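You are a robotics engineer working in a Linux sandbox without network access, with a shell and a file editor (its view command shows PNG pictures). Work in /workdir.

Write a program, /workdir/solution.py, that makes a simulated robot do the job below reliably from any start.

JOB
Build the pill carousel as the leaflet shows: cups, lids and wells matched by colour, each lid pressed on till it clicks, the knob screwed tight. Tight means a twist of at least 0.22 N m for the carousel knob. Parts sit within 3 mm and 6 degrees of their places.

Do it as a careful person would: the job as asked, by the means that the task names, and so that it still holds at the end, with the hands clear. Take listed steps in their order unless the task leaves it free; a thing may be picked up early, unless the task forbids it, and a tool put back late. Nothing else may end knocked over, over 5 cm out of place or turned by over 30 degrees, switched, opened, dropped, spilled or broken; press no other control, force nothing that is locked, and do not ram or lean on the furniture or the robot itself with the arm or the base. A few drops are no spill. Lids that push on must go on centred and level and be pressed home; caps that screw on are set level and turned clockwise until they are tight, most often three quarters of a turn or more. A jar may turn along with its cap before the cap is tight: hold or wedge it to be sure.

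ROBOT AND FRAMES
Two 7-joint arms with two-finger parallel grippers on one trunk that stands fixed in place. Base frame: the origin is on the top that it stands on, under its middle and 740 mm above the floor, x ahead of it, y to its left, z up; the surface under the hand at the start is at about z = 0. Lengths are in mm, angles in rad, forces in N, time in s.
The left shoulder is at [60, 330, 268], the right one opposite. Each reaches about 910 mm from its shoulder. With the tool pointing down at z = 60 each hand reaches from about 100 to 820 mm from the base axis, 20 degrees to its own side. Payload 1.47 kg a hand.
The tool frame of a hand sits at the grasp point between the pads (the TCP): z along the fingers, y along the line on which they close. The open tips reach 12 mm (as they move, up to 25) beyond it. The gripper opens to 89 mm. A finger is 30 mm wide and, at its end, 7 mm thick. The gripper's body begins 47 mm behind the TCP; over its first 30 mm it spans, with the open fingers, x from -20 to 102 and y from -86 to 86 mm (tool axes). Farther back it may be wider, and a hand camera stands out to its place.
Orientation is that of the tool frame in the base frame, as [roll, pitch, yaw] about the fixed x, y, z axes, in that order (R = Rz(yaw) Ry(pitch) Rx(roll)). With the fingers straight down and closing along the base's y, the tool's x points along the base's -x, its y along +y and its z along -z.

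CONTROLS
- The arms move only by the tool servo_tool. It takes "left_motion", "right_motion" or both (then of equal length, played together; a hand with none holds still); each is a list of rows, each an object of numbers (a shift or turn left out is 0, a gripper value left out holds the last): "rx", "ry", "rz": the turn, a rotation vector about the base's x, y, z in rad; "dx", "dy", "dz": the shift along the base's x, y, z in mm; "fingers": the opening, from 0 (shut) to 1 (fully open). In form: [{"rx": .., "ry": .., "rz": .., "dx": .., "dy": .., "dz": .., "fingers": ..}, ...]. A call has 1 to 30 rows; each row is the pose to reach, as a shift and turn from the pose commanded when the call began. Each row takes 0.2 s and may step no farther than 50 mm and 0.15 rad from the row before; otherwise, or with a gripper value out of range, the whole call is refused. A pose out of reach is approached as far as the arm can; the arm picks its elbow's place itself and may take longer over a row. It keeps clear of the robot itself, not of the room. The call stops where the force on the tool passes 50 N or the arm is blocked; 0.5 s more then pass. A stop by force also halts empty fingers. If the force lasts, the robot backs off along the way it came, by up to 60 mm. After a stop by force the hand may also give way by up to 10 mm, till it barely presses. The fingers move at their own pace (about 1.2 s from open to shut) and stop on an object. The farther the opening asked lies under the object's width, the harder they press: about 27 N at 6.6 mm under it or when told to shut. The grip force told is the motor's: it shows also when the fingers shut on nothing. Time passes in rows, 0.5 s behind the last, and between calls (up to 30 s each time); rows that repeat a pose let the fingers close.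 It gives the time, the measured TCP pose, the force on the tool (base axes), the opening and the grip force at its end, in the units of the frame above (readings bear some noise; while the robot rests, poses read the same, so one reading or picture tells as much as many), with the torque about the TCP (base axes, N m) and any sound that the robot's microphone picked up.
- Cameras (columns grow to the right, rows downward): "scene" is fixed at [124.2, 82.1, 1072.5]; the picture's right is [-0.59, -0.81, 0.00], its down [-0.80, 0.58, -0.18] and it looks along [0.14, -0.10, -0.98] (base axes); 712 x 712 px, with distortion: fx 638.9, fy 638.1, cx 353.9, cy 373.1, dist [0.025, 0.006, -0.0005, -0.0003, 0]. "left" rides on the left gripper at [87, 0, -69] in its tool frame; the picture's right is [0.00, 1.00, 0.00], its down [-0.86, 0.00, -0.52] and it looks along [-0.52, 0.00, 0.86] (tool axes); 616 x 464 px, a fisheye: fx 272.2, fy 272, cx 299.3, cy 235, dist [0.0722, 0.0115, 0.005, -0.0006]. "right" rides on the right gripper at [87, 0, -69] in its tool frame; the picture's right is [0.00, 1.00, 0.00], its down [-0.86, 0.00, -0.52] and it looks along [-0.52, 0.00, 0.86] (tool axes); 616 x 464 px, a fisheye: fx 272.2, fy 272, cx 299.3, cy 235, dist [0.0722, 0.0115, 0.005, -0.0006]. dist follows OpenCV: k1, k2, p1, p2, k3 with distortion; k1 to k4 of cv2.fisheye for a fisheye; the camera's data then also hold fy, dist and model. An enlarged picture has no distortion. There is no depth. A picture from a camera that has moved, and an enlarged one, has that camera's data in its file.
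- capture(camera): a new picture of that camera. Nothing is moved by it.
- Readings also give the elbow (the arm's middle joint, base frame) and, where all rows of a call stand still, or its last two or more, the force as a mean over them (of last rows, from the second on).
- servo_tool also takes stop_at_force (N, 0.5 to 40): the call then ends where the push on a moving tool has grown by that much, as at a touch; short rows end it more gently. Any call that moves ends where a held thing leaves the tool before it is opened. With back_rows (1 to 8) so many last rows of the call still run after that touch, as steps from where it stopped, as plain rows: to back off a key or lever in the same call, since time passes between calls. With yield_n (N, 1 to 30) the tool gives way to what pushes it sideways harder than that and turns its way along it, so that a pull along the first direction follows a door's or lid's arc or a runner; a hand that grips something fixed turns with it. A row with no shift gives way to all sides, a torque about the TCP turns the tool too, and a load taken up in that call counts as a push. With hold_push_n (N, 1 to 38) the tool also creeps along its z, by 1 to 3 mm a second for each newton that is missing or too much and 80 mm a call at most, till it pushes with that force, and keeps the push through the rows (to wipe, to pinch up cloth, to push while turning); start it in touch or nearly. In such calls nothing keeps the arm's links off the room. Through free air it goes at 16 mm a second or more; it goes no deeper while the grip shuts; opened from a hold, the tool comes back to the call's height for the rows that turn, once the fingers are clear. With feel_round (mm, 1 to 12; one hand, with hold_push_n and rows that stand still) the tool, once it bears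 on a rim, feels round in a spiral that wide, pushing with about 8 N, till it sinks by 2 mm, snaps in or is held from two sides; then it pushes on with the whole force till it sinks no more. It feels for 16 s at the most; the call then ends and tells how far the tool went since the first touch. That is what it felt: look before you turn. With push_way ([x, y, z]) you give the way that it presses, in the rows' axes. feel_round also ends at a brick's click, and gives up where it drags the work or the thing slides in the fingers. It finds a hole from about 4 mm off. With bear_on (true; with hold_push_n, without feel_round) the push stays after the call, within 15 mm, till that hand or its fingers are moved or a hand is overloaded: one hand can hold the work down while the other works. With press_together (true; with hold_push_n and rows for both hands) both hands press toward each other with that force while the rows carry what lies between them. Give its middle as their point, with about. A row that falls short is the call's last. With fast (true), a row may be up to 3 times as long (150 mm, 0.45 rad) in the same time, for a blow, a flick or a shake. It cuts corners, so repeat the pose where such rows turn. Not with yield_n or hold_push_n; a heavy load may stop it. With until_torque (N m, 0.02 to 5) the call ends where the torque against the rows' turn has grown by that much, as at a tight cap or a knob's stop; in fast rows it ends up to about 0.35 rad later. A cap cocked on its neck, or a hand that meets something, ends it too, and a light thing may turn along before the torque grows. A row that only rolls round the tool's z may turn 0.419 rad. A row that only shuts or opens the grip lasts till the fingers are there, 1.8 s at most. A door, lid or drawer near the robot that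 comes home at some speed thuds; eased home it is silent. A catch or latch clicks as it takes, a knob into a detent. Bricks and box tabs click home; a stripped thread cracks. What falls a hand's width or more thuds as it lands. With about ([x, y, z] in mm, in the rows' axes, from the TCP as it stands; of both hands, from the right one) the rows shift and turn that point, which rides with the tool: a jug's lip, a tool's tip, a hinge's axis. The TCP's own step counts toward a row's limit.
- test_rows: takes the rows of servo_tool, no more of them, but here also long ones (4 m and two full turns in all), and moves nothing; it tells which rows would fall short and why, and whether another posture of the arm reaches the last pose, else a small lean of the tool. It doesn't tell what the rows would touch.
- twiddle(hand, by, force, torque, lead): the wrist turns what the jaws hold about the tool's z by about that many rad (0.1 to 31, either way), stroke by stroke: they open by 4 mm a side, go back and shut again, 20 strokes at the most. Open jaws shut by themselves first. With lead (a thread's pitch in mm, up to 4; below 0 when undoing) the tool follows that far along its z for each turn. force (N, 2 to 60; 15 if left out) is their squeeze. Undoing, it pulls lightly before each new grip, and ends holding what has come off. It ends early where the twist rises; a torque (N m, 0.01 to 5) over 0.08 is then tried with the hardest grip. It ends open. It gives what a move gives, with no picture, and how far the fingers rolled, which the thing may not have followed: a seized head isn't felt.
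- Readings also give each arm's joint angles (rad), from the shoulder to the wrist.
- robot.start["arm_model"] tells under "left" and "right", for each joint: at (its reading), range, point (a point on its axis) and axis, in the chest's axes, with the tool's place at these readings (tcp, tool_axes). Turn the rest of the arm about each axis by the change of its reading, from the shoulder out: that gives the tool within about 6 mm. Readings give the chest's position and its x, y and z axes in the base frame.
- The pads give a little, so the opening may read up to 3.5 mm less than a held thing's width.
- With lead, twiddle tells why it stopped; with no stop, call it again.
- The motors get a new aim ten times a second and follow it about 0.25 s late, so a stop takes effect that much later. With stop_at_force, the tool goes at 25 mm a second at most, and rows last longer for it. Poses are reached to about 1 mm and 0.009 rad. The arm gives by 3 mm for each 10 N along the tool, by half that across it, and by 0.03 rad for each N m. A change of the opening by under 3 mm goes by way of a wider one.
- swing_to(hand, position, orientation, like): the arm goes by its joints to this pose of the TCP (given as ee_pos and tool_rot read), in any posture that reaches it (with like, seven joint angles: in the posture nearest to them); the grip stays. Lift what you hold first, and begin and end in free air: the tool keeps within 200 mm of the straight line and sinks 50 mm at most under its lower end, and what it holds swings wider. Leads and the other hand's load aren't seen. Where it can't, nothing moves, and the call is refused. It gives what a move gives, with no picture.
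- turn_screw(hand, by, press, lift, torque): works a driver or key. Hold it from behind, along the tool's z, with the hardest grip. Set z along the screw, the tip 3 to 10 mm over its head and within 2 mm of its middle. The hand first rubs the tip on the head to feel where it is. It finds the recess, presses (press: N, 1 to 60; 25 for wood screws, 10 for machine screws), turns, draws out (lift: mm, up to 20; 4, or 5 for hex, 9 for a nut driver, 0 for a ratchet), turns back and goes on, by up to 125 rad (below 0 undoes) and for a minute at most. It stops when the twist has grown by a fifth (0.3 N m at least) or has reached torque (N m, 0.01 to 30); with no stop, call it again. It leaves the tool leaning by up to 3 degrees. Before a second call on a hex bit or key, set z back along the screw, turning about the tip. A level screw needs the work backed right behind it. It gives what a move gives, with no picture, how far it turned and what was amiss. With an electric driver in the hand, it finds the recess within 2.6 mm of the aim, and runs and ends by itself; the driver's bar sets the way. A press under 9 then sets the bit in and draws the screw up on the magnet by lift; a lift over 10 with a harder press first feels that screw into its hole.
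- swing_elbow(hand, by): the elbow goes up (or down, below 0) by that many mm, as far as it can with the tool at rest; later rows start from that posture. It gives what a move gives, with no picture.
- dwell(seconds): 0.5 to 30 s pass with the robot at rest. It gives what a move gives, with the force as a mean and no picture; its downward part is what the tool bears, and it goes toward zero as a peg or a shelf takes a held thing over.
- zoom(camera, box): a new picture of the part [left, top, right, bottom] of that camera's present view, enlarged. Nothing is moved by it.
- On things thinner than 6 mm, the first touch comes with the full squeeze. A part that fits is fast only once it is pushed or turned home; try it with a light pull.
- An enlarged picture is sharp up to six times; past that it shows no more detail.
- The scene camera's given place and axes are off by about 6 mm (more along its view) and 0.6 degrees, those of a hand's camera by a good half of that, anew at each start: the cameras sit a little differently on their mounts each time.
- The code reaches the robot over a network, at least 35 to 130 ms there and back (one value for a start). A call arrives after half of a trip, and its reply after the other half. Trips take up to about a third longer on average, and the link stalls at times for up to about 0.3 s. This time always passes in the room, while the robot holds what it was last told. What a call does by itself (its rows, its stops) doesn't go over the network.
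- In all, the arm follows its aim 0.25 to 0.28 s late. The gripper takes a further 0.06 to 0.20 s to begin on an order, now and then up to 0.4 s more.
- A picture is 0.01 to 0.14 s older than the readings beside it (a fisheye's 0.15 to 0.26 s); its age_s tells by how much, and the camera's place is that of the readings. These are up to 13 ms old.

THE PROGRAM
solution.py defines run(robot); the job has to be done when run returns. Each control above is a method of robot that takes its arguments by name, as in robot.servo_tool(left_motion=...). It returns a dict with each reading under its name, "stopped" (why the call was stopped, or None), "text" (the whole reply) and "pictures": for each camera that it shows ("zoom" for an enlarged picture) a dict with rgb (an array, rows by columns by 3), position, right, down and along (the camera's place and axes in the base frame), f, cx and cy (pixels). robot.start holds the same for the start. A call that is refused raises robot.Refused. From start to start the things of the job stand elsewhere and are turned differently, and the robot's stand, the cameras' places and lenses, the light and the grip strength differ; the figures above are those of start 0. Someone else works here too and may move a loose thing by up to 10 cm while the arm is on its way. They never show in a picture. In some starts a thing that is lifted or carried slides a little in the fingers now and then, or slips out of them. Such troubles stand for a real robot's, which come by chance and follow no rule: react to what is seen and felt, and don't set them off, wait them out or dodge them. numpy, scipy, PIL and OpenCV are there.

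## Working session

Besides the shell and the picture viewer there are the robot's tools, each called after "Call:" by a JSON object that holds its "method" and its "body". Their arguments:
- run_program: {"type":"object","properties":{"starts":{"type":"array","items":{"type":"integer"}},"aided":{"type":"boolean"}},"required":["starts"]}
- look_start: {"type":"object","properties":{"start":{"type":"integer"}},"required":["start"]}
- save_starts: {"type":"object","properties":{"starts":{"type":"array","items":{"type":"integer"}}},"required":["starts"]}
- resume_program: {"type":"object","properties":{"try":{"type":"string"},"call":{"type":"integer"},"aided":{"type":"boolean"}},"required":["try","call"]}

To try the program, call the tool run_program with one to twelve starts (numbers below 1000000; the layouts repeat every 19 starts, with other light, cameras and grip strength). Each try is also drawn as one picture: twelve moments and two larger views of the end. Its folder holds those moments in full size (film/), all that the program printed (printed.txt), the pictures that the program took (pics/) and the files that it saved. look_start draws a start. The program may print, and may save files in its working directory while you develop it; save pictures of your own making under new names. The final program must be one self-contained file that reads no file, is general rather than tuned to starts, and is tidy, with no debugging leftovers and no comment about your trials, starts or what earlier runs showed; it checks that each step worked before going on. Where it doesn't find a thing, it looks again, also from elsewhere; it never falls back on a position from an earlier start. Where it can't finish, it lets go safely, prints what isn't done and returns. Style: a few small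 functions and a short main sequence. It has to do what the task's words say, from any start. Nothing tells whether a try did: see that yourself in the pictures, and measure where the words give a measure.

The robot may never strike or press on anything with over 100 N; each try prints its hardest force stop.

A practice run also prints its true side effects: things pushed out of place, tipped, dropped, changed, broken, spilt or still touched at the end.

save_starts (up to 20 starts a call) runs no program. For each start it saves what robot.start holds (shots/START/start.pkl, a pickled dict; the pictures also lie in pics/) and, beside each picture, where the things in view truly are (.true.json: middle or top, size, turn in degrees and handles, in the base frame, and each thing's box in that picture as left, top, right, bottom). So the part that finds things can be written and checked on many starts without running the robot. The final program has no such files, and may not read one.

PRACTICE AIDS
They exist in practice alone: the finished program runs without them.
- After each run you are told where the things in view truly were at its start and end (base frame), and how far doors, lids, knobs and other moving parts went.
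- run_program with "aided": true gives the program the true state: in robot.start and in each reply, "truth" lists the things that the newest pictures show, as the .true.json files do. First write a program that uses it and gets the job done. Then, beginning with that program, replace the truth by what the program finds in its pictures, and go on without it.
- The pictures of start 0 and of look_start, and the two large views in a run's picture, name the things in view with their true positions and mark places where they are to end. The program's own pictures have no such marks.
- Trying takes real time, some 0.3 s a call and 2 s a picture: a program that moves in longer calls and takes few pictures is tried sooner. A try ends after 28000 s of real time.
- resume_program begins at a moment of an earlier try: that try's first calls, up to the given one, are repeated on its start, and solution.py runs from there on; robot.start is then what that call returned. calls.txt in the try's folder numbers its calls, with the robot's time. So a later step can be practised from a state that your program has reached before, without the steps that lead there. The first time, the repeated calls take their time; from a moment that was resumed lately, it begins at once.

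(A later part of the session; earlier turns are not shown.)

```bash
cd /workdir; ls; ls src; wc -l src/*; cat build.sh mkexp.sh brief.sh summ.sh
```

```text
armfit.py
brief.sh
build.sh
cal.pkl
e1.py
e2.py
e3.py
ed.py
exp.py
exp_acc.py
exp_data.py
exp_drop.py
exp_flip.py
fit0.py
geo.py
kin.py
lib.py
mkexp.sh
mont.py
off.py
old
pics
proj.py
runs
shots
solution.py
src
start0
summ.sh
t1.py
t10.py
t11.py
t12.py
t13.py
t14.py
t15.py
t16.py
t17.py
t18.py
t19.py
t2.py
t3.py
t4.py
t5.py
t6.py
t7.py
t8.py
t9.py
t_cal.py
t_det.py
t_det2.py
t_grip.py
t_plan.py
t_room.py
t_wood.py
v
a_head.py
b_kin.py
c_view.py
d_parts.py
e_room.py
f_hand.py
g_job.py
h_steps.py
i_fall.py
k_knob.py
m_main.py
z_exp.py
   48 src/a_head.py
   76 src/b_kin.py
  152 src/c_view.py
  180 src/d_parts.py
   63 src/e_room.py
  171 src/f_hand.py
   34 src/g_job.py
  328 src/h_steps.py
  248 src/i_fall.py
   64 src/k_knob.py
   49 src/m_main.py
   48 src/z_exp.py
 1461 total
cat /workdir/src/[a-z]_*.py > /workdir/solution.py
# usage: mkexp.sh folder state expfile
sh build.sh; echo "RESUME = ('$1', $2)" >> solution.py; [ -n "$3" ] && cat $3 >> solution.py; python -c "import ast;ast.parse(open('solution.py').read());print('ok')"
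grep -v '^$' runs/$1/printed.txt | grep -vE "^     (base|held|in|seated)|mount|^  found" | sed "s/array//g;s/np.float64//g;s/'name': //;s/'centre': //;s/, 'foot_top_z'.*//;s/  */ /g;s/\([0-9]\.[0-9][0-9]\)[0-9]*/\1/g" | cut -c1-${2:-150}
# usage: summ.sh RUNPREFIX
for d in $(ls -d runs/$1_start* | sort -V); do echo "== $d $(tail -1 $d/printed.txt)"; grep -E "AGAIN|TROUBLE|heard|search|rolled [0-9]|left the|Traceback|Error|holding|NONE" $d/printed.txt | cut -c1-170 | uniq -c | head -${2:-24}; done
```

```bash
cd /workdir; cat src/a_head.py src/b_kin.py src/c_view.py
```

```text
"""Builds the pill carousel with two arms and their hand cameras. Lengths in mm, angles in rad."""
from contextlib import suppress
from dataclasses import dataclass, replace
from functools import cached_property
from itertools import product

import cv2
import numpy as np
from scipy.ndimage import map_coordinates, maximum_filter
from scipy.optimize import differential_evolution, least_squares
from scipy.spatial.transform import Rotation
import pickle, time  #DBG
np.set_printoptions(precision=2, suppress=True, linewidth=200)  #DBG

UP = np.array([0.0, 0.0, 1.0])


class Trouble(Exception):
    """A step did not work."""


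def turn_z(angle):
    c, s = np.cos(angle), np.sin(angle)
    return np.array([[c, -s, 0], [s, c, 0], [0, 0, 1]])


def turn_y(angle):
    c, s = np.cos(angle), np.sin(angle)
    return np.array([[c, 0, s], [0, 1, 0], [-s, 0, c]])


def wrap(angle):
    return (angle + np.pi) % (2 * np.pi) - np.pi


def heading(angle):
    return np.stack([np.cos(angle), np.sin(angle), np.zeros_like(angle)], -1)


def bearing(vector):
    return np.arctan2(vector[1], vector[0])


def pointing_down(yaw, tilt=0.0):
    """The tool's axes with the fingers down; it looks along yaw, and a positive tilt lifts the camera."""
    return turn_z(yaw) @ turn_y(np.pi + tilt)


# ---------------------------------------------------------------- the shape of an arm

UPPER_ARM, FOREARM, WRIST = np.array([[52.5, 0, 293], [-77.5, 0, 342.5], [-76, 0, 246.8]])
TUCKED = (345, 335)   # reach and height of a hand that is drawn in
FINGER_TIP = 24.2     # how far the nearly shut tips reach beyond the TCP
LINKS = [             # the right arm as capsules: joint frame, two ends, radius
    (0, (0, 0, -200), (0, 0, -60), 55), (0, (0, -15, 0), (0, 90, 0), 52),
    (1, (0, 85, 50), (0, 70, 100), 52), (1, (0, 30, 130), (0, 0, 200), 50),
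    (2, (-30, 10, -50), (0, 25, 0), 52), (3, (0, -30, 0), (0, -85, 0), 52),
    (3, (-40, -80, 20), (-77, -60, 70), 52), (3, (-77, -25, 110), (-77, 0, 190), 48),
    (4, (0, -30, -110), (0, -68, 0), 42), (5, (0, -20, 0), (0, 25, 0), 46),
    (5, (-76, 0, -20), (-76, 0, 95), 46)]


def joint_frames(hand, q):
    """Axes and origin of each joint's frame; the last is the tool's."""
    side = hand.side
    r1 = turn_z(side * q[0])
    r2 = r1 @ turn_y(q[1])
    r3 = r2 @ turn_z(side * q[2])
    r4 = r3 @ turn_y(q[3])
    r5 = r4 @ turn_z(side * q[4])
    r6 = r5 @ turn_y(q[5])
    elbow = hand.shoulder + r3 @ UPPER_ARM
    wrist = elbow + r4 @ FOREARM
    return [(r1, hand.shoulder), (r2, hand.shoulder), (r3, elbow), (r4, elbow), (r5, wrist), (r6, wrist),
            (r6 @ turn_z(side * q[6] + np.pi), wrist + r6 @ WRIST)]


def posture(hand, position, axes, swivel=0.0):
    """Elbow-up joint angles for a tool pose, the wrist swivelled out of the arm's plane; None if out of reach."""
    side, azimuth = hand.side, bearing(position - hand.shoulder)
    roll = wrap(swivel - bearing(axes.T @ heading(azimuth)))
    r6 = axes @ turn_z(np.pi - roll)
    to_wrist = position - r6 @ WRIST - hand.shoulder
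    upper, fore = np.linalg.norm(UPPER_ARM), np.linalg.norm(FOREARM)
    bend = (to_wrist @ to_wrist - upper ** 2 - fore ** 2) / (2 * upper * fore)
    if abs(bend) > 1:
        return None
    q4 = np.arccos(bend) + np.arctan2(*UPPER_ARM[::2]) - np.arctan2(*FOREARM[::2])
    v, w = turn_y(-q4) @ UPPER_ARM + FOREARM, r6.T @ to_wrist
    if abs(w[1]) > abs(v[0]):
        return None
    q5 = np.arcsin(-w[1] / v[0])
    q6 = wrap(np.arctan2(v[0] * np.cos(q5), v[2]) - np.arctan2(w[0], w[2]))
    m = r6 @ turn_y(-q6) @ turn_z(-q5) @ turn_y(-q4)
    k = 1 if m[:, 2] @ heading(azimuth) > 0 else -1
    q = np.array([side * bearing(k * m[:, 2]), k * np.arccos(m[2, 2]), side * np.arctan2(k * m[2, 1], -k * m[2, 0]),
                  q4, side * q5, q6, side * roll])
    return q if (q > hand.limits[:, 0] + 0.06).all() and (q < hand.limits[:, 1] - 0.06).all() else None


def arm_balls(hand, q):
    """The arm as rows of x, y, z, radius, from the shoulder out."""
    frames = joint_frames(hand, q)
    return np.vstack([np.c_[np.linspace(a, b, 3) * (1, hand.side, 1) @ frames[k][0].T + frames[k][1], [radius] * 3]
                      for k, a, b, radius in LINKS])


def gripper_balls(position, axes, gap):
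    """The gripper with its camera as rows of x, y, z, radius."""
    half = gap / 2
    tip = np.sqrt(55 ** 2 - (half - 9) ** 2) - 30
    finger = [(x, half + out, tip - back, radius) for x in (-9.5, 0, 9.5)
              for out, back, radius in ((3.5, 5.5, 5.5), (6, 17, 7.5), (8, 30, 9))]
    finger += [(0, half + 13, tip - 48, 15), (0, half / 2 + 46, -62 + (45 - half) / 3, 15), (0, 30, -80, 35)]
    balls = np.array(finger + [(x, -y, z, radius) for x, y, z, radius in finger]
                     + [(0, 0, -125, 46), (-42, 0, -98, 26), (87, 0, -71, 25), (58, 0, -100, 20)])
    return np.c_[balls[:, :3] @ axes.T + position, balls[:, 3]]


def ball_distance(these, those):
    between = np.linalg.norm(these[:, None, :3] - those[:, :3], axis=-1)
    return (between - these[:, 3:] - those[:, 3]).min()


# ---------------------------------------------------------------- pictures

def tint(rgb):
    """Colour without brightness: the log ratios red/green and green/blue."""
    return -np.diff(np.log(rgb + 4), axis=-1)


def grid(low, high, step):
    """Points on the table between two corners, x along the rows."""
    x, y = np.mgrid[low[0]:high[0]:step, low[1]:high[1]:step]
    return np.stack([x, y, 0 * x], -1).astype(float)


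def to_pixels(lens, rays):
    """Where rays, given in the camera's axes, fall in its picture."""
    radial = np.hypot(rays[..., 0], rays[..., 1]) + 1e-9
    if lens.get('model') == 'fisheye':
        angle = np.minimum(np.arctan2(radial, rays[..., 2]), 1.5)
        scale = angle * np.polyval([*lens['dist'][::-1], 1], angle ** 2) / radial
    else:
        scale = 1 / np.maximum(rays[..., 2], 1)
    return rays[..., :2] * scale[..., None] * (lens['f'], lens.get('fy', lens['f'])) + (lens['cx'], lens['cy'])


class View:
    """A hand camera's picture, placed by the tool's pose and the camera's mount."""

    def __init__(self, hand, picture):
        self.hand, self.lens = hand, picture
        self.tcp, self.axes, self.gap = hand.position, hand.axes, hand.gap
        self.rgb = cv2.GaussianBlur(picture['rgb'].astype(np.float32), (0, 0), 0.8)

    @property
    def eye(self):
        return self.tcp + self.axes @ self.hand.mount[:3]

    def pixels(self, points):
        camera = self.axes @ Rotation.from_rotvec(self.hand.mount[3:]).as_matrix()
        return to_pixels(self.lens, (points - self.eye) @ camera)

    def sample(self, points, image=None):
        """The picture (or an image of its size) at a 2D array of points in the room; 0 outside of it."""
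        return cv2.remap(self.rgb if image is None else image, self.pixels(points).astype(np.float32), None,
                         cv2.INTER_LINEAR)

    @cached_property
    def unhidden(self):
        """1 where the picture shows the room, 0 on the gripper and outside of the lens's circle."""
        lit = np.uint8(self.rgb.max(-1) > 8)
        mask = cv2.fillConvexPoly(lit, cv2.convexHull(cv2.findNonZero(lit)), 1)
        for *centre, radius in gripper_balls(self.tcp, self.axes, self.gap)[:-2]:
            if (centre - self.tcp) @ self.axes[:, 2] > -90:
                size = self.lens['f'] * (radius + 3) / np.linalg.norm(centre - self.eye)
                cv2.circle(mask, self.pixels(np.array(centre)).astype(int).tolist(), int(size), 0, -1)
        return cv2.erode(mask, np.ones((5, 5)), borderValue=0)

    def table(self):
        """1 where the picture shows bare table."""
        bare = (np.abs(tint(self.rgb) - self.hand.table_tint) < (0.09, 0.22)).all(-1)
        return cv2.morphologyEx(bare * self.unhidden, cv2.MORPH_OPEN, np.ones((3, 3)))

    def table_light(self):
        """The brightness of the bare table, in this picture or else in the hand's first."""
        table = self.table() > 0
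        return np.median(self.rgb.mean(-1)[table]) + 1 if table.mean() > 0.02 else self.hand.first_view.table_light()


def edge_field(colour):
    """The edges of an image as complex numbers: their strength (up to 1), and twice their normal's angle from axis 0."""
    layers = np.dstack([2 * tint(colour), np.log(colour.mean(-1) + 4)])
    slope = np.gradient(layers, axis=0) + 1j * np.gradient(layers, axis=1)
    return (slope ** 2).sum(-1) / ((abs(slope) ** 2).sum(-1) + 0.07 ** 2)


def ring_evidence(views, points, radius, height):
    """For each point of a grid, how well the views show the edge of a level circle over it (up to 1)."""
    step = points[1, 0, 0] - points[0, 0, 0]
    offsets = np.arange(-(radius // step) - 2, radius // step + 3) * step
    spoke = offsets[:, None] + 1j * offsets
    ring = np.exp(-((abs(spoke) - radius) / step) ** 2)
    kernel = ring / ring.sum() * np.exp(2j * np.angle(spoke))
    total, weights = 0, 0.5
    for view in views:
        edge = edge_field(view.sample(points + height * UP))
        score = cv2.filter2D(edge.real, -1, kernel.real) + cv2.filter2D(edge.imag, -1, kernel.imag)
        seen = cv2.filter2D(view.sample(points + height * UP, view.unhidden) * 1.0, -1, abs(kernel))
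        weight = (seen > 0.6) * (400 / np.linalg.norm(points - view.eye, axis=-1).clip(350)) ** 3
        total, weights = total + weight * score, weights + weight
    return total / weights


def peaks(evidence, points, least):
    """The evidence's peaks and their points, best first."""
    top = (evidence == maximum_filter(evidence, 9)) & (evidence > least)
    return sorted(zip(evidence[top], points[top]), key=lambda peak: -peak[0])


FAR, NEAR, BOTH = 1, -1, 0   # the side of a circle, seen from the camera, that makes a clean edge


def outline(circles):
    """Points round circles (x, y, z, radius, side), each with its outward direction and the circle's side."""
    rows = [(np.array([x, y, z]) + radius * outward, outward, side) for x, y, z, radius, side in circles
            for outward in heading(np.linspace(0, 2 * np.pi, 48 if radius < 50 else 144, endpoint=False))]
    return tuple(np.array(column) for column in zip(*rows))


def placed(points, pose):
    """Points of a thing in the room, for its pose: x, y, z, yaw, and its lean about the room's x and y."""
    return points @ (Rotation.from_rotvec([*pose[4:], 0]).as_matrix() @ turn_z(pose[3])).T + pose[:3]


def find_edges(view, shape, pose, reach):
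    """Looks across a thing's outline for the strongest edge; gives the points, their edge pixels and normals."""
    points, outward, side = shape
    here = placed(points, pose)
    facing = ((placed(points + outward, pose) - here) * (here - view.eye)).sum(1)
    pixel = view.pixels(here)
    along = view.pixels(placed(points + 0.1 * np.cross(UP, outward), pose)) - pixel
    normal = along[:, ::-1] * (1, -1) / np.linalg.norm(along, axis=1, keepdims=True)
    scale = np.linalg.norm(view.pixels(here + view.axes[:, 1]) - pixel, axis=1)[:, None]   # pixels per mm
    offsets = np.linspace(-reach, reach, 41)
    line = pixel[:, None] + (offsets * scale)[..., None] * normal[:, None]
    colours = np.dstack([map_coordinates(layer, line.T[::-1], order=1, cval=np.nan).T for layer in view.rgb.T.swapaxes(1, 2)])
    slope = np.linalg.norm(np.gradient(colours, offsets, axis=1), axis=-1)
    wanted = (facing * side >= 0) & np.isfinite(slope).all(1) & (view.sample(here[None], view.unhidden)[0] > 0)
    best = np.nan_to_num(slope).argmax(1)
    found = wanted & (best > 0) & (best < 40) & (slope.max(1) > 5)
    return points[found], line[found, best[found]], (normal / scale)[found], wanted.sum()


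def misfit(view, edges, pose):
    """How far, in mm, the edges that were found lie from the outline."""
    points, pixels, normals, _ = edges
    return ((view.pixels(placed(points, pose)) - pixels) * normals).sum(1)


def fit_outline(view, shape, pose, free, reaches=(3, 2, 1.2, 1.2)):
    """Moves the free numbers of a pose till the outline lies on edges; gives it and the share that does."""
    pose = np.array(pose, float)

    def errors(values):
        pose[free] = values
        return np.r_[misfit(view, edges, pose), 0.02 * (values - first) / size]

    first, size = pose[free], np.repeat([1, 0.02], 3)[free]
    for reach in reaches:
        edges = find_edges(view, shape, pose, reach)
        pose[free] = least_squares(errors, pose[free], loss='cauchy', f_scale=reach / 5, x_scale=size).x
    return pose, (abs(misfit(view, edges, pose)) < 0.4).sum() / max(edges[-1], 20)
```

```bash
cd /workdir; cat src/d_parts.py src/e_room.py
```

```text
# ---------------------------------------------------------------- the parts

SHADES = {   # tint, and brightness against the table; the colours in the wells' order, clockwise
    'red': (1.3, 0.1, -0.2), 'orange': (0.65, 1.15, 0.05), 'yellow': (0.15, 1.55, 0.25), 'green': (-1.0, 0.7, -0.3),
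    'blue': (-0.6, -0.65, -0.1), 'purple': (0.55, -0.8, -0.15), 'pink': (0.45, -0.2, 0.4), 'grey': (0, -0.03, -0.1),
    'white': (0, 0, 0.7), 'black': (-0.03, -0.07, -1.0)}
COLOURS = list(SHADES)[:8]
BASE_RADIUS, WELL_CIRCLE, DISC_TOP, POST_TOP, PITCH = 105.7, 68, 12, 100, 1.25
COVER_RADIUS, NOTCH_HALF = 92, np.pi / 8


@dataclass(frozen=True)
class Kind:
    name: str
    radius: float   # of its top, where it is gripped
    height: float
    tips: float     # how far over its underside the finger tips stay
    entry: float    # height of its underside where it meets what it goes into or onto
    seat: float     # the same in its place
    edges: tuple    # height, radius and clean side of the circles that outline it
    hollow: tuple   # radius of its opening, and the end that has it (1 the top, -1 the underside)
    thread: float = 0   # the last part of its way, which it is screwed


CUP = Kind('cup', 17, 42, 21, 28, 14, ((41.4, 16.85, FAR), (42.1, 14.1, NEAR), (1.4, 16.8, NEAR)), (14.1, 1))
LID = Kind('lid', 20.3, 13, 2.3, 56, 46, ((12.4, 20.25, BOTH), (1, 20.1, NEAR)), (17.3, -1))
SLEEVE = Kind('sleeve', 12, 52, 30, POST_TOP, 14, ((52, 12, BOTH), (0, 12, NEAR)), ())
COVER = Kind('cover', 16, 25, 7, POST_TOP, 66, ((25, 16, BOTH),), ())
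KNOB = Kind('knob', 16.7, 21, 6, POST_TOP, 91, ((21, 16.7, FAR), (0, 16.7, NEAR)), (5, -1), thread=7.4)


def shade(view, centre, radius):
    """Tint and brightness of a level ring in a view, against the table round it."""
    around = heading(np.arange(24) * np.pi / 12)[None]
    ring, table = view.sample(centre + radius * around)[0], view.sample(centre * (1, 1, 0) + (radius + 28) * around)[0]
    ring = ring[ring.min(1).argsort()[:8]]   # the third with the least glare
    return np.r_[np.median(tint(ring), axis=0) - view.hand.white, np.log((np.median(ring.mean(1)) + 1) / (np.median(table.mean(1)) + 1))]


@dataclass(eq=False)
class Part:
    kind: Kind
    colour: str
    pose: np.ndarray = None   # of the middle of its underside; the cover's yaw points at its notch
    fallen: bool = False      # it may not be upright

    def __str__(self):
        return f'the {self.colour} {self.kind.name}'

    def outline(self):
        return outline([(0, 0, *edge) for edge in self.kind.edges])

    def cylinders(self, colours=SHADES):
        if self.pose is None or self.colour not in colours:
            return []
        x, y, z = self.pose[:3]
        return [(x, y, self.kind.radius, z + self.kind.height)] + [(x, y, COVER_RADIUS, z + 4)] * (self.kind is COVER)

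    def colour_error(self, views, foot):
        """How far the look of a top over this foot is from this part's."""
        centre, radius = foot + self.kind.height * UP, self.kind.radius - (1.5 if self.kind is CUP else 4)
        shades = [shade(view, centre, radius) for view in views
                  if view.sample(centre[None, None], view.unhidden) and np.linalg.norm(view.eye - centre) < 750]
        if not shades:
            return 9
        errors = {colour: np.linalg.norm((np.median(shades, axis=0) - SHADES[colour]) * (1, 1, 0.6))
                  for colour in (COLOURS if self.colour in COLOURS else [self.colour])}
        return 3 * errors[self.colour] - 2 * min(errors.values())

    def notch(self, view, pose):
        """The yaw at which the light rim of the cover's notch shows best."""
        def brightness(shift, yaw):
            sides = [np.linspace(46, 88, 15)[:, None] * heading(angle) + shift * heading(angle + np.pi / 2) + 2 * UP
                     for angle in (-NOTCH_HALF, NOTCH_HALF)]
            return np.log(view.sample(placed(np.array(sides), np.r_[pose[:3], yaw, pose[4:]])).min(-1) + 10)

        return max(np.radians(np.arange(-180, 180, 0.5)), key=lambda yaw: np.clip(
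            brightness(0, yaw) - np.maximum(brightness(-2.5, yaw), brightness(2.5, yaw)), -0.1, 0.2).sum())

    def locate(self, view):
        """The part's exact pose in a close view; None if it is not there."""
        fits = [fit_outline(view, self.outline(), self.pose + np.r_[shift, 0, 0, 0, 0], [0, 1])
                for shift in ((0, 0), (4, 0), (-4, 0), (0, 4), (0, -4))]
        found, share = max(fits, key=lambda fit: fit[1])
        self.note = (round(float(share), 2), round(float(self.colour_error([view], found[:3])), 2))  #DBG
        return found if share > 0.45 and self.colour_error([view], found[:3]) < 1 else None


def find_parts(views, wanted, taken, points):
    """Gives the wanted parts the places on this grid that suit their shape and colour best, outside of these cylinders."""
    offers = []
    for part in wanted:
        part.pose = None
    for kind in {part.kind for part in wanted}:
        evidence = ring_evidence(views, points, *((COVER_RADIUS, 2) if kind is COVER else (kind.radius, kind.height)))
        for strength, foot in peaks(evidence, points, 0.3)[:40]:
            offers += [(strength - 0.5 * part.colour_error(views, foot), part, foot) for part in wanted if part.kind is kind]
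    for merit, part, foot in sorted(offers, key=lambda offer: -offer[0]):
        if merit > 0.1 and part.pose is None and all(np.hypot(x - foot[0], y - foot[1]) > r + 10 for x, y, r, _ in taken):
            part.pose = np.r_[foot, 0, 0, 0]
            taken = taken + part.cylinders()
            part.merit = merit  #DBG


class Base:
    """The carousel's base with the parts fitted to it; its own x axis points at the red well."""

    def __init__(self):
        self.pose, self.fitted = np.zeros(6), []

    @staticmethod
    def spot(colour):
        """The well of a colour, or else the post, in the base's own axes."""
        return WELL_CIRCLE * heading(-COLOURS.index(colour) * np.pi / 4) if colour in COLOURS else np.zeros(3)

    def seat(self, part):
        """The pose in which a part belongs."""
        return np.r_[placed(self.spot(part.colour) + part.kind.seat * UP, self.pose), self.pose[3:]]

    def rim(self, colour):
        """The circles that show of a well or the post, or of what is on it; the first is the outer rim."""
        x, y, _ = self.spot(colour)
        for part in self.fitted[::-1]:
            if part.colour == colour:
                return [(x, y, z + part.kind.seat, radius, side) for z, radius, side in part.kind.edges if z > 5]
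        return [(x, y, 27.5, 20.7, FAR), (x, y, 25.8, 17.55, NEAR)] if colour in COLOURS else []

    def outline(self):
        return outline([(0, 0, DISC_TOP, BASE_RADIUS, FAR)] + [circle for colour in (*COLOURS, 'white') for circle in self.rim(colour)])

    def cylinders(self, colours=SHADES):
        wells = [(*placed(self.spot(colour), self.pose)[:2], 20.7, 30) for colour in COLOURS if colour in colours]
        on_it = [cylinder for part in self.fitted for cylinder in replace(part, pose=self.seat(part)).cylinders(colours)]
        return [(*self.pose[:2], BASE_RADIUS, DISC_TOP), (*self.pose[:2], 5, POST_TOP)] * ('white' in colours) + wells + on_it

    def colour_match(self, view, pose):
        """How well the rims' colours, for this pose, agree with what they should be (up to 1)."""
        around = heading(np.arange(12) * np.pi / 6)
        rims = np.array([(x, y, z) + (radius - 1.5) * around for x, y, z, radius, _ in (self.rim(c)[0] for c in COLOURS)])
        seen, tints = tint(view.sample(placed(rims, pose))), np.array([SHADES[colour][:2] for colour in COLOURS])
        seen, tints = seen - seen.mean((0, 1)), (tints - tints.mean(0))[:, None].repeat(12, 1)
        return (seen * tints).sum() / (np.linalg.norm(seen) * np.linalg.norm(tints) + 1e-9)

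    def locate(self, view, free=(0, 1, 3)):
        """The base's pose in a view: where it was, else nearby; None if it is not in sight."""
        pose, share = fit_outline(view, self.outline(), self.pose, list(free))
        if share < 0.7 or self.colour_match(view, pose) < 0.6:
            points = grid(self.pose[:2] - 250, self.pose[:2] + 250, 2)
            anew = np.r_[points.reshape(-1, 3)[ring_evidence([view], points, BASE_RADIUS, DISC_TOP).argmax()], 0, 0, 0]
            anew, _ = fit_outline(view, outline([(0, 0, DISC_TOP, BASE_RADIUS, FAR)]), anew, [k for k in free if k < 3], (5, 3))
            anew[3] = max(np.radians(np.arange(-180, 180)), key=lambda yaw: self.colour_match(view, np.r_[anew[:3], yaw, 0, 0]))
            pose, share = max((pose, share), fit_outline(view, self.outline(), anew, list(free), (2, 1.5, 1.2, 1.2)),
                              key=lambda fit: fit[1] + self.colour_match(view, fit[0]))
        self.note = (round(float(share), 2), round(float(self.colour_match(view, pose)), 2))  #DBG
        return pose if share > 0.25 and self.colour_match(view, pose) > 0.45 else None


def calibrate(hand, views, base):
    """Fits the camera's mount, and the base's pose, so that these views of the base agree."""
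    shape, given = base.outline(), hand.mount.copy()
    poses = [base.locate(view, free=(0, 1, 2, 3)) for view in views]
    if len(views) < 3 or any(pose is None for pose in poses):
        return False

    def errors(values):
        hand.mount, base.pose[[0, 1, 3]] = values[:6], values[6:]
        return np.concatenate([misfit(view, found, base.pose) for view, found in zip(views, edges)]
                              + [(hand.mount - given) * np.repeat([0.03, 20], 3)])

    values = np.r_[given, poses[0][[0, 1, 3]]]
    for spread in (2, 0.25):
        edges = [find_edges(view, shape, pose, 1.2) for view, pose in zip(views, poses)]
        values = least_squares(errors, values, loss='cauchy', f_scale=spread, x_scale=[1, 1, 1, .004, .004, .004, 1, 1, .01]).x
        poses = [base.pose] * len(views)
    errors(values)
    print('  mount', hand.name, (hand.mount - given) * np.repeat([1, 1000], 3), base.pose, np.array([(abs(misfit(view, found, base.pose)) < 0.4).sum() / found[-1] for view, found in zip(views, edges)]))  #DBG
    hand.white = np.median(tint(views[0].sample(placed(30 * heading(np.arange(24.0))[None] + DISC_TOP * UP, base.pose))[0]), axis=0)
    return all((abs(misfit(view, found, base.pose)) < 0.4).sum() > 0.5 * found[-1] for view, found in zip(views, edges))


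# ---------------------------------------------------------------- the room

FIXTURES = [(60, 330, 63, 14), (60, -330, 63, 14), (-10, 330, 35, 70), (-10, -330, 35, 70),   # the arms' feet
            (0, 0, 58, 30), (10, 0, 45, 115), (55, 0, 40, 115), (-20, 0, 45, 1000), (-80, 0, 45, 1000)]   # the mast


class Room:
    """What a hand may not hit: the walls round the table, and upright cylinders (x, y, radius, top) on it."""
    STEP, LEVELS = 8, np.arange(0, 300, 20)

    def __init__(self, views, things):
        self.points = grid((-160, -1000), (1000, 1000), self.STEP)
        self.free = np.zeros((len(self.LEVELS), *self.points.shape[:2]), bool)
        self.things, self.clutter = things, None
        self.carve(views)
        _, labels, sizes, _ = cv2.connectedComponentsWithStats(self.free[0].astype(np.uint8))
        table = self.points[labels == 1 + sizes[1:, cv2.CC_STAT_AREA].argmax()]
        self.back, self.right = table[:, 0].max(), table[:, 1].min()
        self.list_clutter()

    def carve(self, views):
        """Frees the space through which these views see bare table."""
        for view in views:
            table = view.table()
            self.free |= [view.sample(self.points + level * UP, table) > 0 for level in self.LEVELS]

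    def list_clutter(self):
        """Turns what stands on the table, apart from the parts and the robot, into cylinders."""
        x, y = self.points[..., 0], self.points[..., 1]
        top = np.cumprod(~self.free, axis=0).sum(0) * 20.0 * (x < self.back - 16) * (y > self.right + 16)
        for px, py, radius, height in [c for thing in self.things for c in thing.cylinders()]:
            distance = np.hypot(x - px, y - py)
            top[(distance < radius + 10) | (distance < radius + height + 10) & (top < height + 30)] = 0
        from_arm = np.hypot(x - 60, abs(y) - 330)
        top[from_arm < 220] = top[from_arm < 220].clip(0, 120)
        top[(from_arm < 90) | (x < 100) & (abs(y) < 70)] = 0

        def broad(cells, size):
            return cv2.morphologyEx(cells.astype(np.uint8), cv2.MORPH_OPEN, np.ones(size), borderValue=0)

        leaflet = cv2.dilate(broad((top > 0) & (x > 400) & (y < 200), (7, 37)), np.ones((3, 9))) * (top > 0)
        top[leaflet > 0] = (np.cumsum(leaflet, 0) * self.STEP * 2.3).clip(0, 300)[leaflet > 0]   # it leans back
        boxes = broad((top > 0) & (leaflet == 0) & (x > 150) & (from_arm > 220), (17, 17))
        top[cv2.dilate(boxes, np.ones((19, 7))) > 0] = 300   # a box may have a clear lid that stands open
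        cells = np.dstack([x - self.STEP / 2, y - self.STEP / 2, 0 * x + self.STEP, cv2.dilate(top, np.ones((2, 2)))])
        self.clutter = cells[::2, ::2][cells[::2, ::2, 3] > 0]

    def core(self):
        """The middles of the clutter's cylinders: what is seen there is no part of the carousel."""
        return [(x, y, 0, top) for x, y, _, top in self.clutter]

    def clearance(self, balls, without=None):
        """The least distance from these balls to the walls and to the things on the table."""
        things = np.vstack([self.clutter, FIXTURES, *(c for thing in self.things if thing is not without for c in thing.cylinders())])
        margin = things[:, 2:3] + balls[:, 3].max() + 40
        things = things[((things[:, :2] + margin > balls[:, :2].min(0)) & (things[:, :2] - margin < balls[:, :2].max(0))).all(1)]
        beside = np.linalg.norm(balls[:, None, :2] - things[:, :2], axis=-1) - things[:, 2]
        above = balls[:, 2:3] - things[:, 3]
        apart = np.hypot(beside.clip(0), above.clip(0)) + np.maximum(beside, above).clip(None, 0)
        walls = np.minimum(self.back - balls[:, 0], balls[:, 1] - self.right)
        return (np.minimum(apart.min(1, initial=np.inf), walls) - balls[:, 3]).min()
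```

```bash
cd /workdir; cat src/f_hand.py src/g_job.py
```

```text
# ---------------------------------------------------------------- moving

HOVER = 175   # height of the TCP on its way: what it carries clears the post and the clutter
ROOMY = 12    # more clearance than this is of no further use


@dataclass
class Grip:
    """How a part is held, for setting it down."""
    foot: np.ndarray   # the point under its middle on which it comes to stand, in the tool's axes
    yaw: float         # its yaw against the tool's
    tilt: float        # of the tool
    width: float       # between the pads


class Hand:
    """One arm with its gripper and camera."""

    def __init__(self, job, name):
        self.job, self.name, self.side = job, name, 1 if name == 'right' else -1
        self.shoulder = np.array([60.0, -330 * self.side, 268])
        self.limits = np.array(job.robot.start['arm_model'][name]['range'])
        self.lens = lens = job.robot.start['pictures'][name]
        camera = self.axes.T @ np.c_[lens['right'], lens['down'], lens['along']]
        self.mount = np.r_[(lens['position'] - self.position) @ self.axes, Rotation.from_matrix(camera).as_rotvec()]
        self.first_view = View(self, lens)
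        work_area = grid((150, -450), (500, 300), 10)
        seen = self.first_view.sample(work_area, self.first_view.unhidden) > 0
        self.table_tint = np.median(tint(self.first_view.sample(work_area)[seen]), axis=0)
        self.white = np.zeros(2)
        self.held, self.grip = None, None   # the part in the hand, and how it is held
        self.rest = self.joints             # the posture in which this arm waits while the other works
        self.commanded = self.position, self.axes

    def reading(self, what):
        return np.array(self.job.reply[f'{self.name}_{what}'], float)

    position = property(lambda self: self.reading('ee_pos'))
    axes = property(lambda self: Rotation.from_euler('xyz', self.reading('tool_rot')).as_matrix())
    joints = property(lambda self: self.reading('joint angles'))
    gap = property(lambda self: float(self.reading('finger_gap')))
    yaw = property(lambda self: bearing(-self.axes[:, 0]))
    resting = property(lambda self: abs(self.joints - self.rest).max() < 0.1)
    other = property(lambda self: next(hand for hand in self.job.hands if hand is not self))

    def balls(self, q, gap=None):
        """The arm and the gripper in a posture."""
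        axes, position = joint_frames(self, q)[-1]
        return np.vstack([arm_balls(self, q), gripper_balls(position, axes, self.gap if gap is None else gap)])

    def load_balls(self, q):
        """What the hand holds, in a posture."""
        axes, position = joint_frames(self, q)[-1]
        foot, radius = position + axes @ self.grip.foot, self.held.kind.radius
        rim = [np.r_[foot + (COVER_RADIUS - 5) * heading(angle), 8] for angle in np.arange(0, 6.2, 0.25)]
        return np.array([np.r_[foot + radius * UP / 2, radius]] + rim * (self.held.kind is COVER))

    def clearance(self, q, gap=None, without=None):
        """How far the arm in this posture keeps from the room, from itself and from the other arm."""
        balls = self.balls(q, gap)
        balls[:3 * len(LINKS), 3] += 8
        balls[balls[:, 3] < 10, 3] -= self.job.leeway
        body = balls[6:][balls[6:, 3] > 10]
        return min(ROOMY, self.job.room.clearance(balls[6:], without), (body[:, 2] - body[:, 3]).min() - 3,
                   ball_distance(balls[27:], balls[:12]) + 8, ball_distance(balls, self.other.balls(self.other.rest)) - 5)

    def carrying_clearance(self, q):
        return min(self.clearance(q), self.job.room.clearance(self.load_balls(q)) if self.held else ROOMY)

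    def drawn_in(self, q, reach, height):
        """The posture with the hand at this reach and height, at the bearing and roll of another; None if there is none."""
        way = heading(bearing(joint_frames(self, q)[-1][1] - self.shoulder))
        via = posture(self, self.shoulder * (1, 1, 0) + reach * way + height * UP, pointing_down(bearing(-way)))
        return None if via is None else np.r_[via[:6], q[6]]

    def clear_ways(self, goal):
        """The clear ways to a posture, as lists of postures: direct, with the hand drawn in, or by a random detour."""
        start, random = self.joints, self.job.random
        enough = min(self.carrying_clearance(start), self.carrying_clearance(goal), 9) - 4
        lowest = min(self.position[2], HOVER) - 35

        def clear(postures):
            steps = [q for a, b in zip(postures, postures[1:]) for q in np.linspace(a, b, 2 + int(abs(b - a).max() / 0.06))]
            return all(joint_frames(self, q)[-1][1][2] > lowest and self.carrying_clearance(q) > enough
                       for q in random.permutation(steps))

        detours = [[]]
        for reach, height in TUCKED, (430, 270), (300, 260):
            out, middle, back = (self.drawn_in(q, reach, height) for q in (start, (start + goal) / 2, goal))
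            detours += [out], [back], [middle], [out, back]
        for spread in np.linspace(0, 0.5, 300):
            via = start + random.random(7) * (goal - start) + random.normal(0, spread, 7)
            detours.append([via.clip(self.limits[:, 0] + 0.1, self.limits[:, 1] - 0.1)])
        return ([*vias, goal] for vias in detours if all(via is not None for via in vias) and clear([start, *vias, goal]))

    def travel(self, *goals):
        """Swings to the first of these postures to which there is a clear way."""
        self.other.retire()
        way = next((way for goal in goals for way in self.clear_ways(goal)), None)
        if way is None:
            raise Trouble(f'the {self.name} arm has no clear way')
        for q in way:
            axes, position = joint_frames(self, q)[-1]
            self.job.call('swing_to', hand=self.name, position=position.tolist(), like=q.tolist(),
                          orientation=Rotation.from_matrix(axes).as_euler('xyz').tolist())
            arrived = np.linalg.norm(self.position - position) < 10 and not self.job.reply['stopped']
            self.commanded = (position, axes) if arrived else (self.position, self.axes)
            self.check_held()
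            if not arrived:
                raise Trouble(f'the {self.name} arm stopped on its way')

    def check_held(self):
        part = self.held
        if part and not -4 < self.gap - self.grip.width < 2:
            self.held = None
            raise Trouble(f'{part} is not in the fingers')

    def visit(self, position, yaw):
        """Goes to a pose with the fingers down, if it is clear; tells whether it did."""
        q = posture(self, position, pointing_down(yaw))
        if q is not None and self.clearance(q) > 5:
            self.travel(q)
            return True
        return False

    def choose_rest(self):
        """Waits from now on with the hand drawn in, as far to its own side as the walls allow."""
        for way in heading(-self.side * np.arange(0.7, -0.5, -0.1)):
            q = posture(self, self.shoulder * (1, 1, 0) + TUCKED[0] * way + TUCKED[1] * UP, pointing_down(bearing(-way)))
            if q is not None and self.job.room.clearance(self.balls(q)[6:]) > 20:
                self.travel(q)
                break
        self.rest = self.joints

    def retire(self):
        if not self.resting:
            self.travel(self.rest)
            self.rest = self.joints

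    def move(self, position=None, axes=None, gap=None, step=40, pause=0, **options):
        """Moves the TCP in a straight line, in rows of this step, and sets the opening; gives the reply."""
        goal = [old if new is None else new.copy() for old, new in zip(self.commanded, (position, axes))]
        shift, turn = goal[0] - self.commanded[0], Rotation.from_matrix(goal[1] @ self.commanded[1].T).as_rotvec()
        count = int(np.clip(max(np.linalg.norm(shift) / step, np.linalg.norm(turn) / 0.12) + 1, 1, 30 - pause))
        rows = [dict(zip(('dx', 'dy', 'dz', 'rx', 'ry', 'rz'), (np.r_[shift, turn] * min(k / count, 1)).tolist()))
                for k in range(1, count + pause + 1)]
        if gap is not None:
            rows = [dict(row, fingers=min(gap / 89, 1)) for row in rows]
        before = self.commanded[0], self.joints  #DBG
        reply = self.job.call('servo_tool', **{f'{self.name}_motion': rows}, **options)
        self.job.moves.append((self.name, reply['time'], shift, turn, len(rows), options, *before, self.position, self.joints, bool(reply['stopped']), self.reading('wrist_force')))  #DBG
        self.commanded = (self.position, self.axes) if reply['stopped'] or 'hold_push_n' in options else goal
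        self.check_held()
        return reply

    def lift(self):
        self.move(np.r_[self.commanded[0][:2], max(HOVER, self.position[2])], step=20)

    def look(self, centre=None, radius=None):
        """A whole picture, or an enlarged one of a ball of this radius."""
        self.job.settle()
        self.job.calls += 1  #DBG
        if centre is None:
            return View(self, self.job.robot.capture(camera=self.name)['pictures'][self.name])
        wide = View(self, self.lens)
        middle, half = wide.pixels(centre), 1.1 * self.lens['f'] * radius / np.linalg.norm(centre - wide.eye)
        size = self.lens['rgb'].shape[1::-1]
        box = np.r_[np.clip(middle - half, 0, np.subtract(size, 60)), np.clip(middle + half, 60, size)]
        return View(self, self.job.robot.zoom(camera=self.name, box=box.astype(int).tolist())['pictures']['zoom'])


class Job:
    """The robot, its latest readings and what it knows of the table."""

    def __init__(self, robot):
        self.robot, self.reply, self.settled = robot, robot.start, True
        self.hands = [Hand(self, 'right'), Hand(self, 'left')]
        self.base, self.room = Base(), Room([hand.first_view for hand in self.hands], [])
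        order = 'green yellow orange red grey pink purple blue'.split()
        self.parts = [Part(kind, colour) for kind in (CUP, LID) for colour in order]
        self.parts += [Part(SLEEVE, 'white'), Part(COVER, 'white'), Part(KNOB, 'black')]
        self.failures, self.random = 0, np.random.default_rng(0)   # after a failure, the choice of grips is shuffled
        self.leeway = 0   # how far the fingers may be planned into the map's margins
        self.log, self.moves, self.calls = [], [], 0  #DBG

    loose = property(lambda self: [part for part in self.parts if part not in self.base.fitted])

    def call(self, control, **arguments):
        self.calls += 1  #DBG
        try:
            self.reply, self.settled = getattr(self.robot, control)(**arguments), control == 'dwell'
        except self.robot.Refused as refusal:
            raise Trouble(f'{control} was refused: {refusal}') from None
        for line in self.reply['text'].split('\n'):  #DBG
            if not line.startswith(('left_', 'right_', 'time', 'chest', 'left joints', 'right joints', 'hardest', 'stops so', 'head pan')) and 'grew' not in line and 'changed by as much' not in line and 'snap' not in line: print('   >', self.reply['time'], control, line[:200])  #DBG
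        return self.reply

    def settle(self):
        if not self.settled:
            self.call('dwell', seconds=0.5)

    def table_grid(self):
        return grid((-130, self.room.right), (self.room.back, self.base.pose[1] + 620), 2)
```

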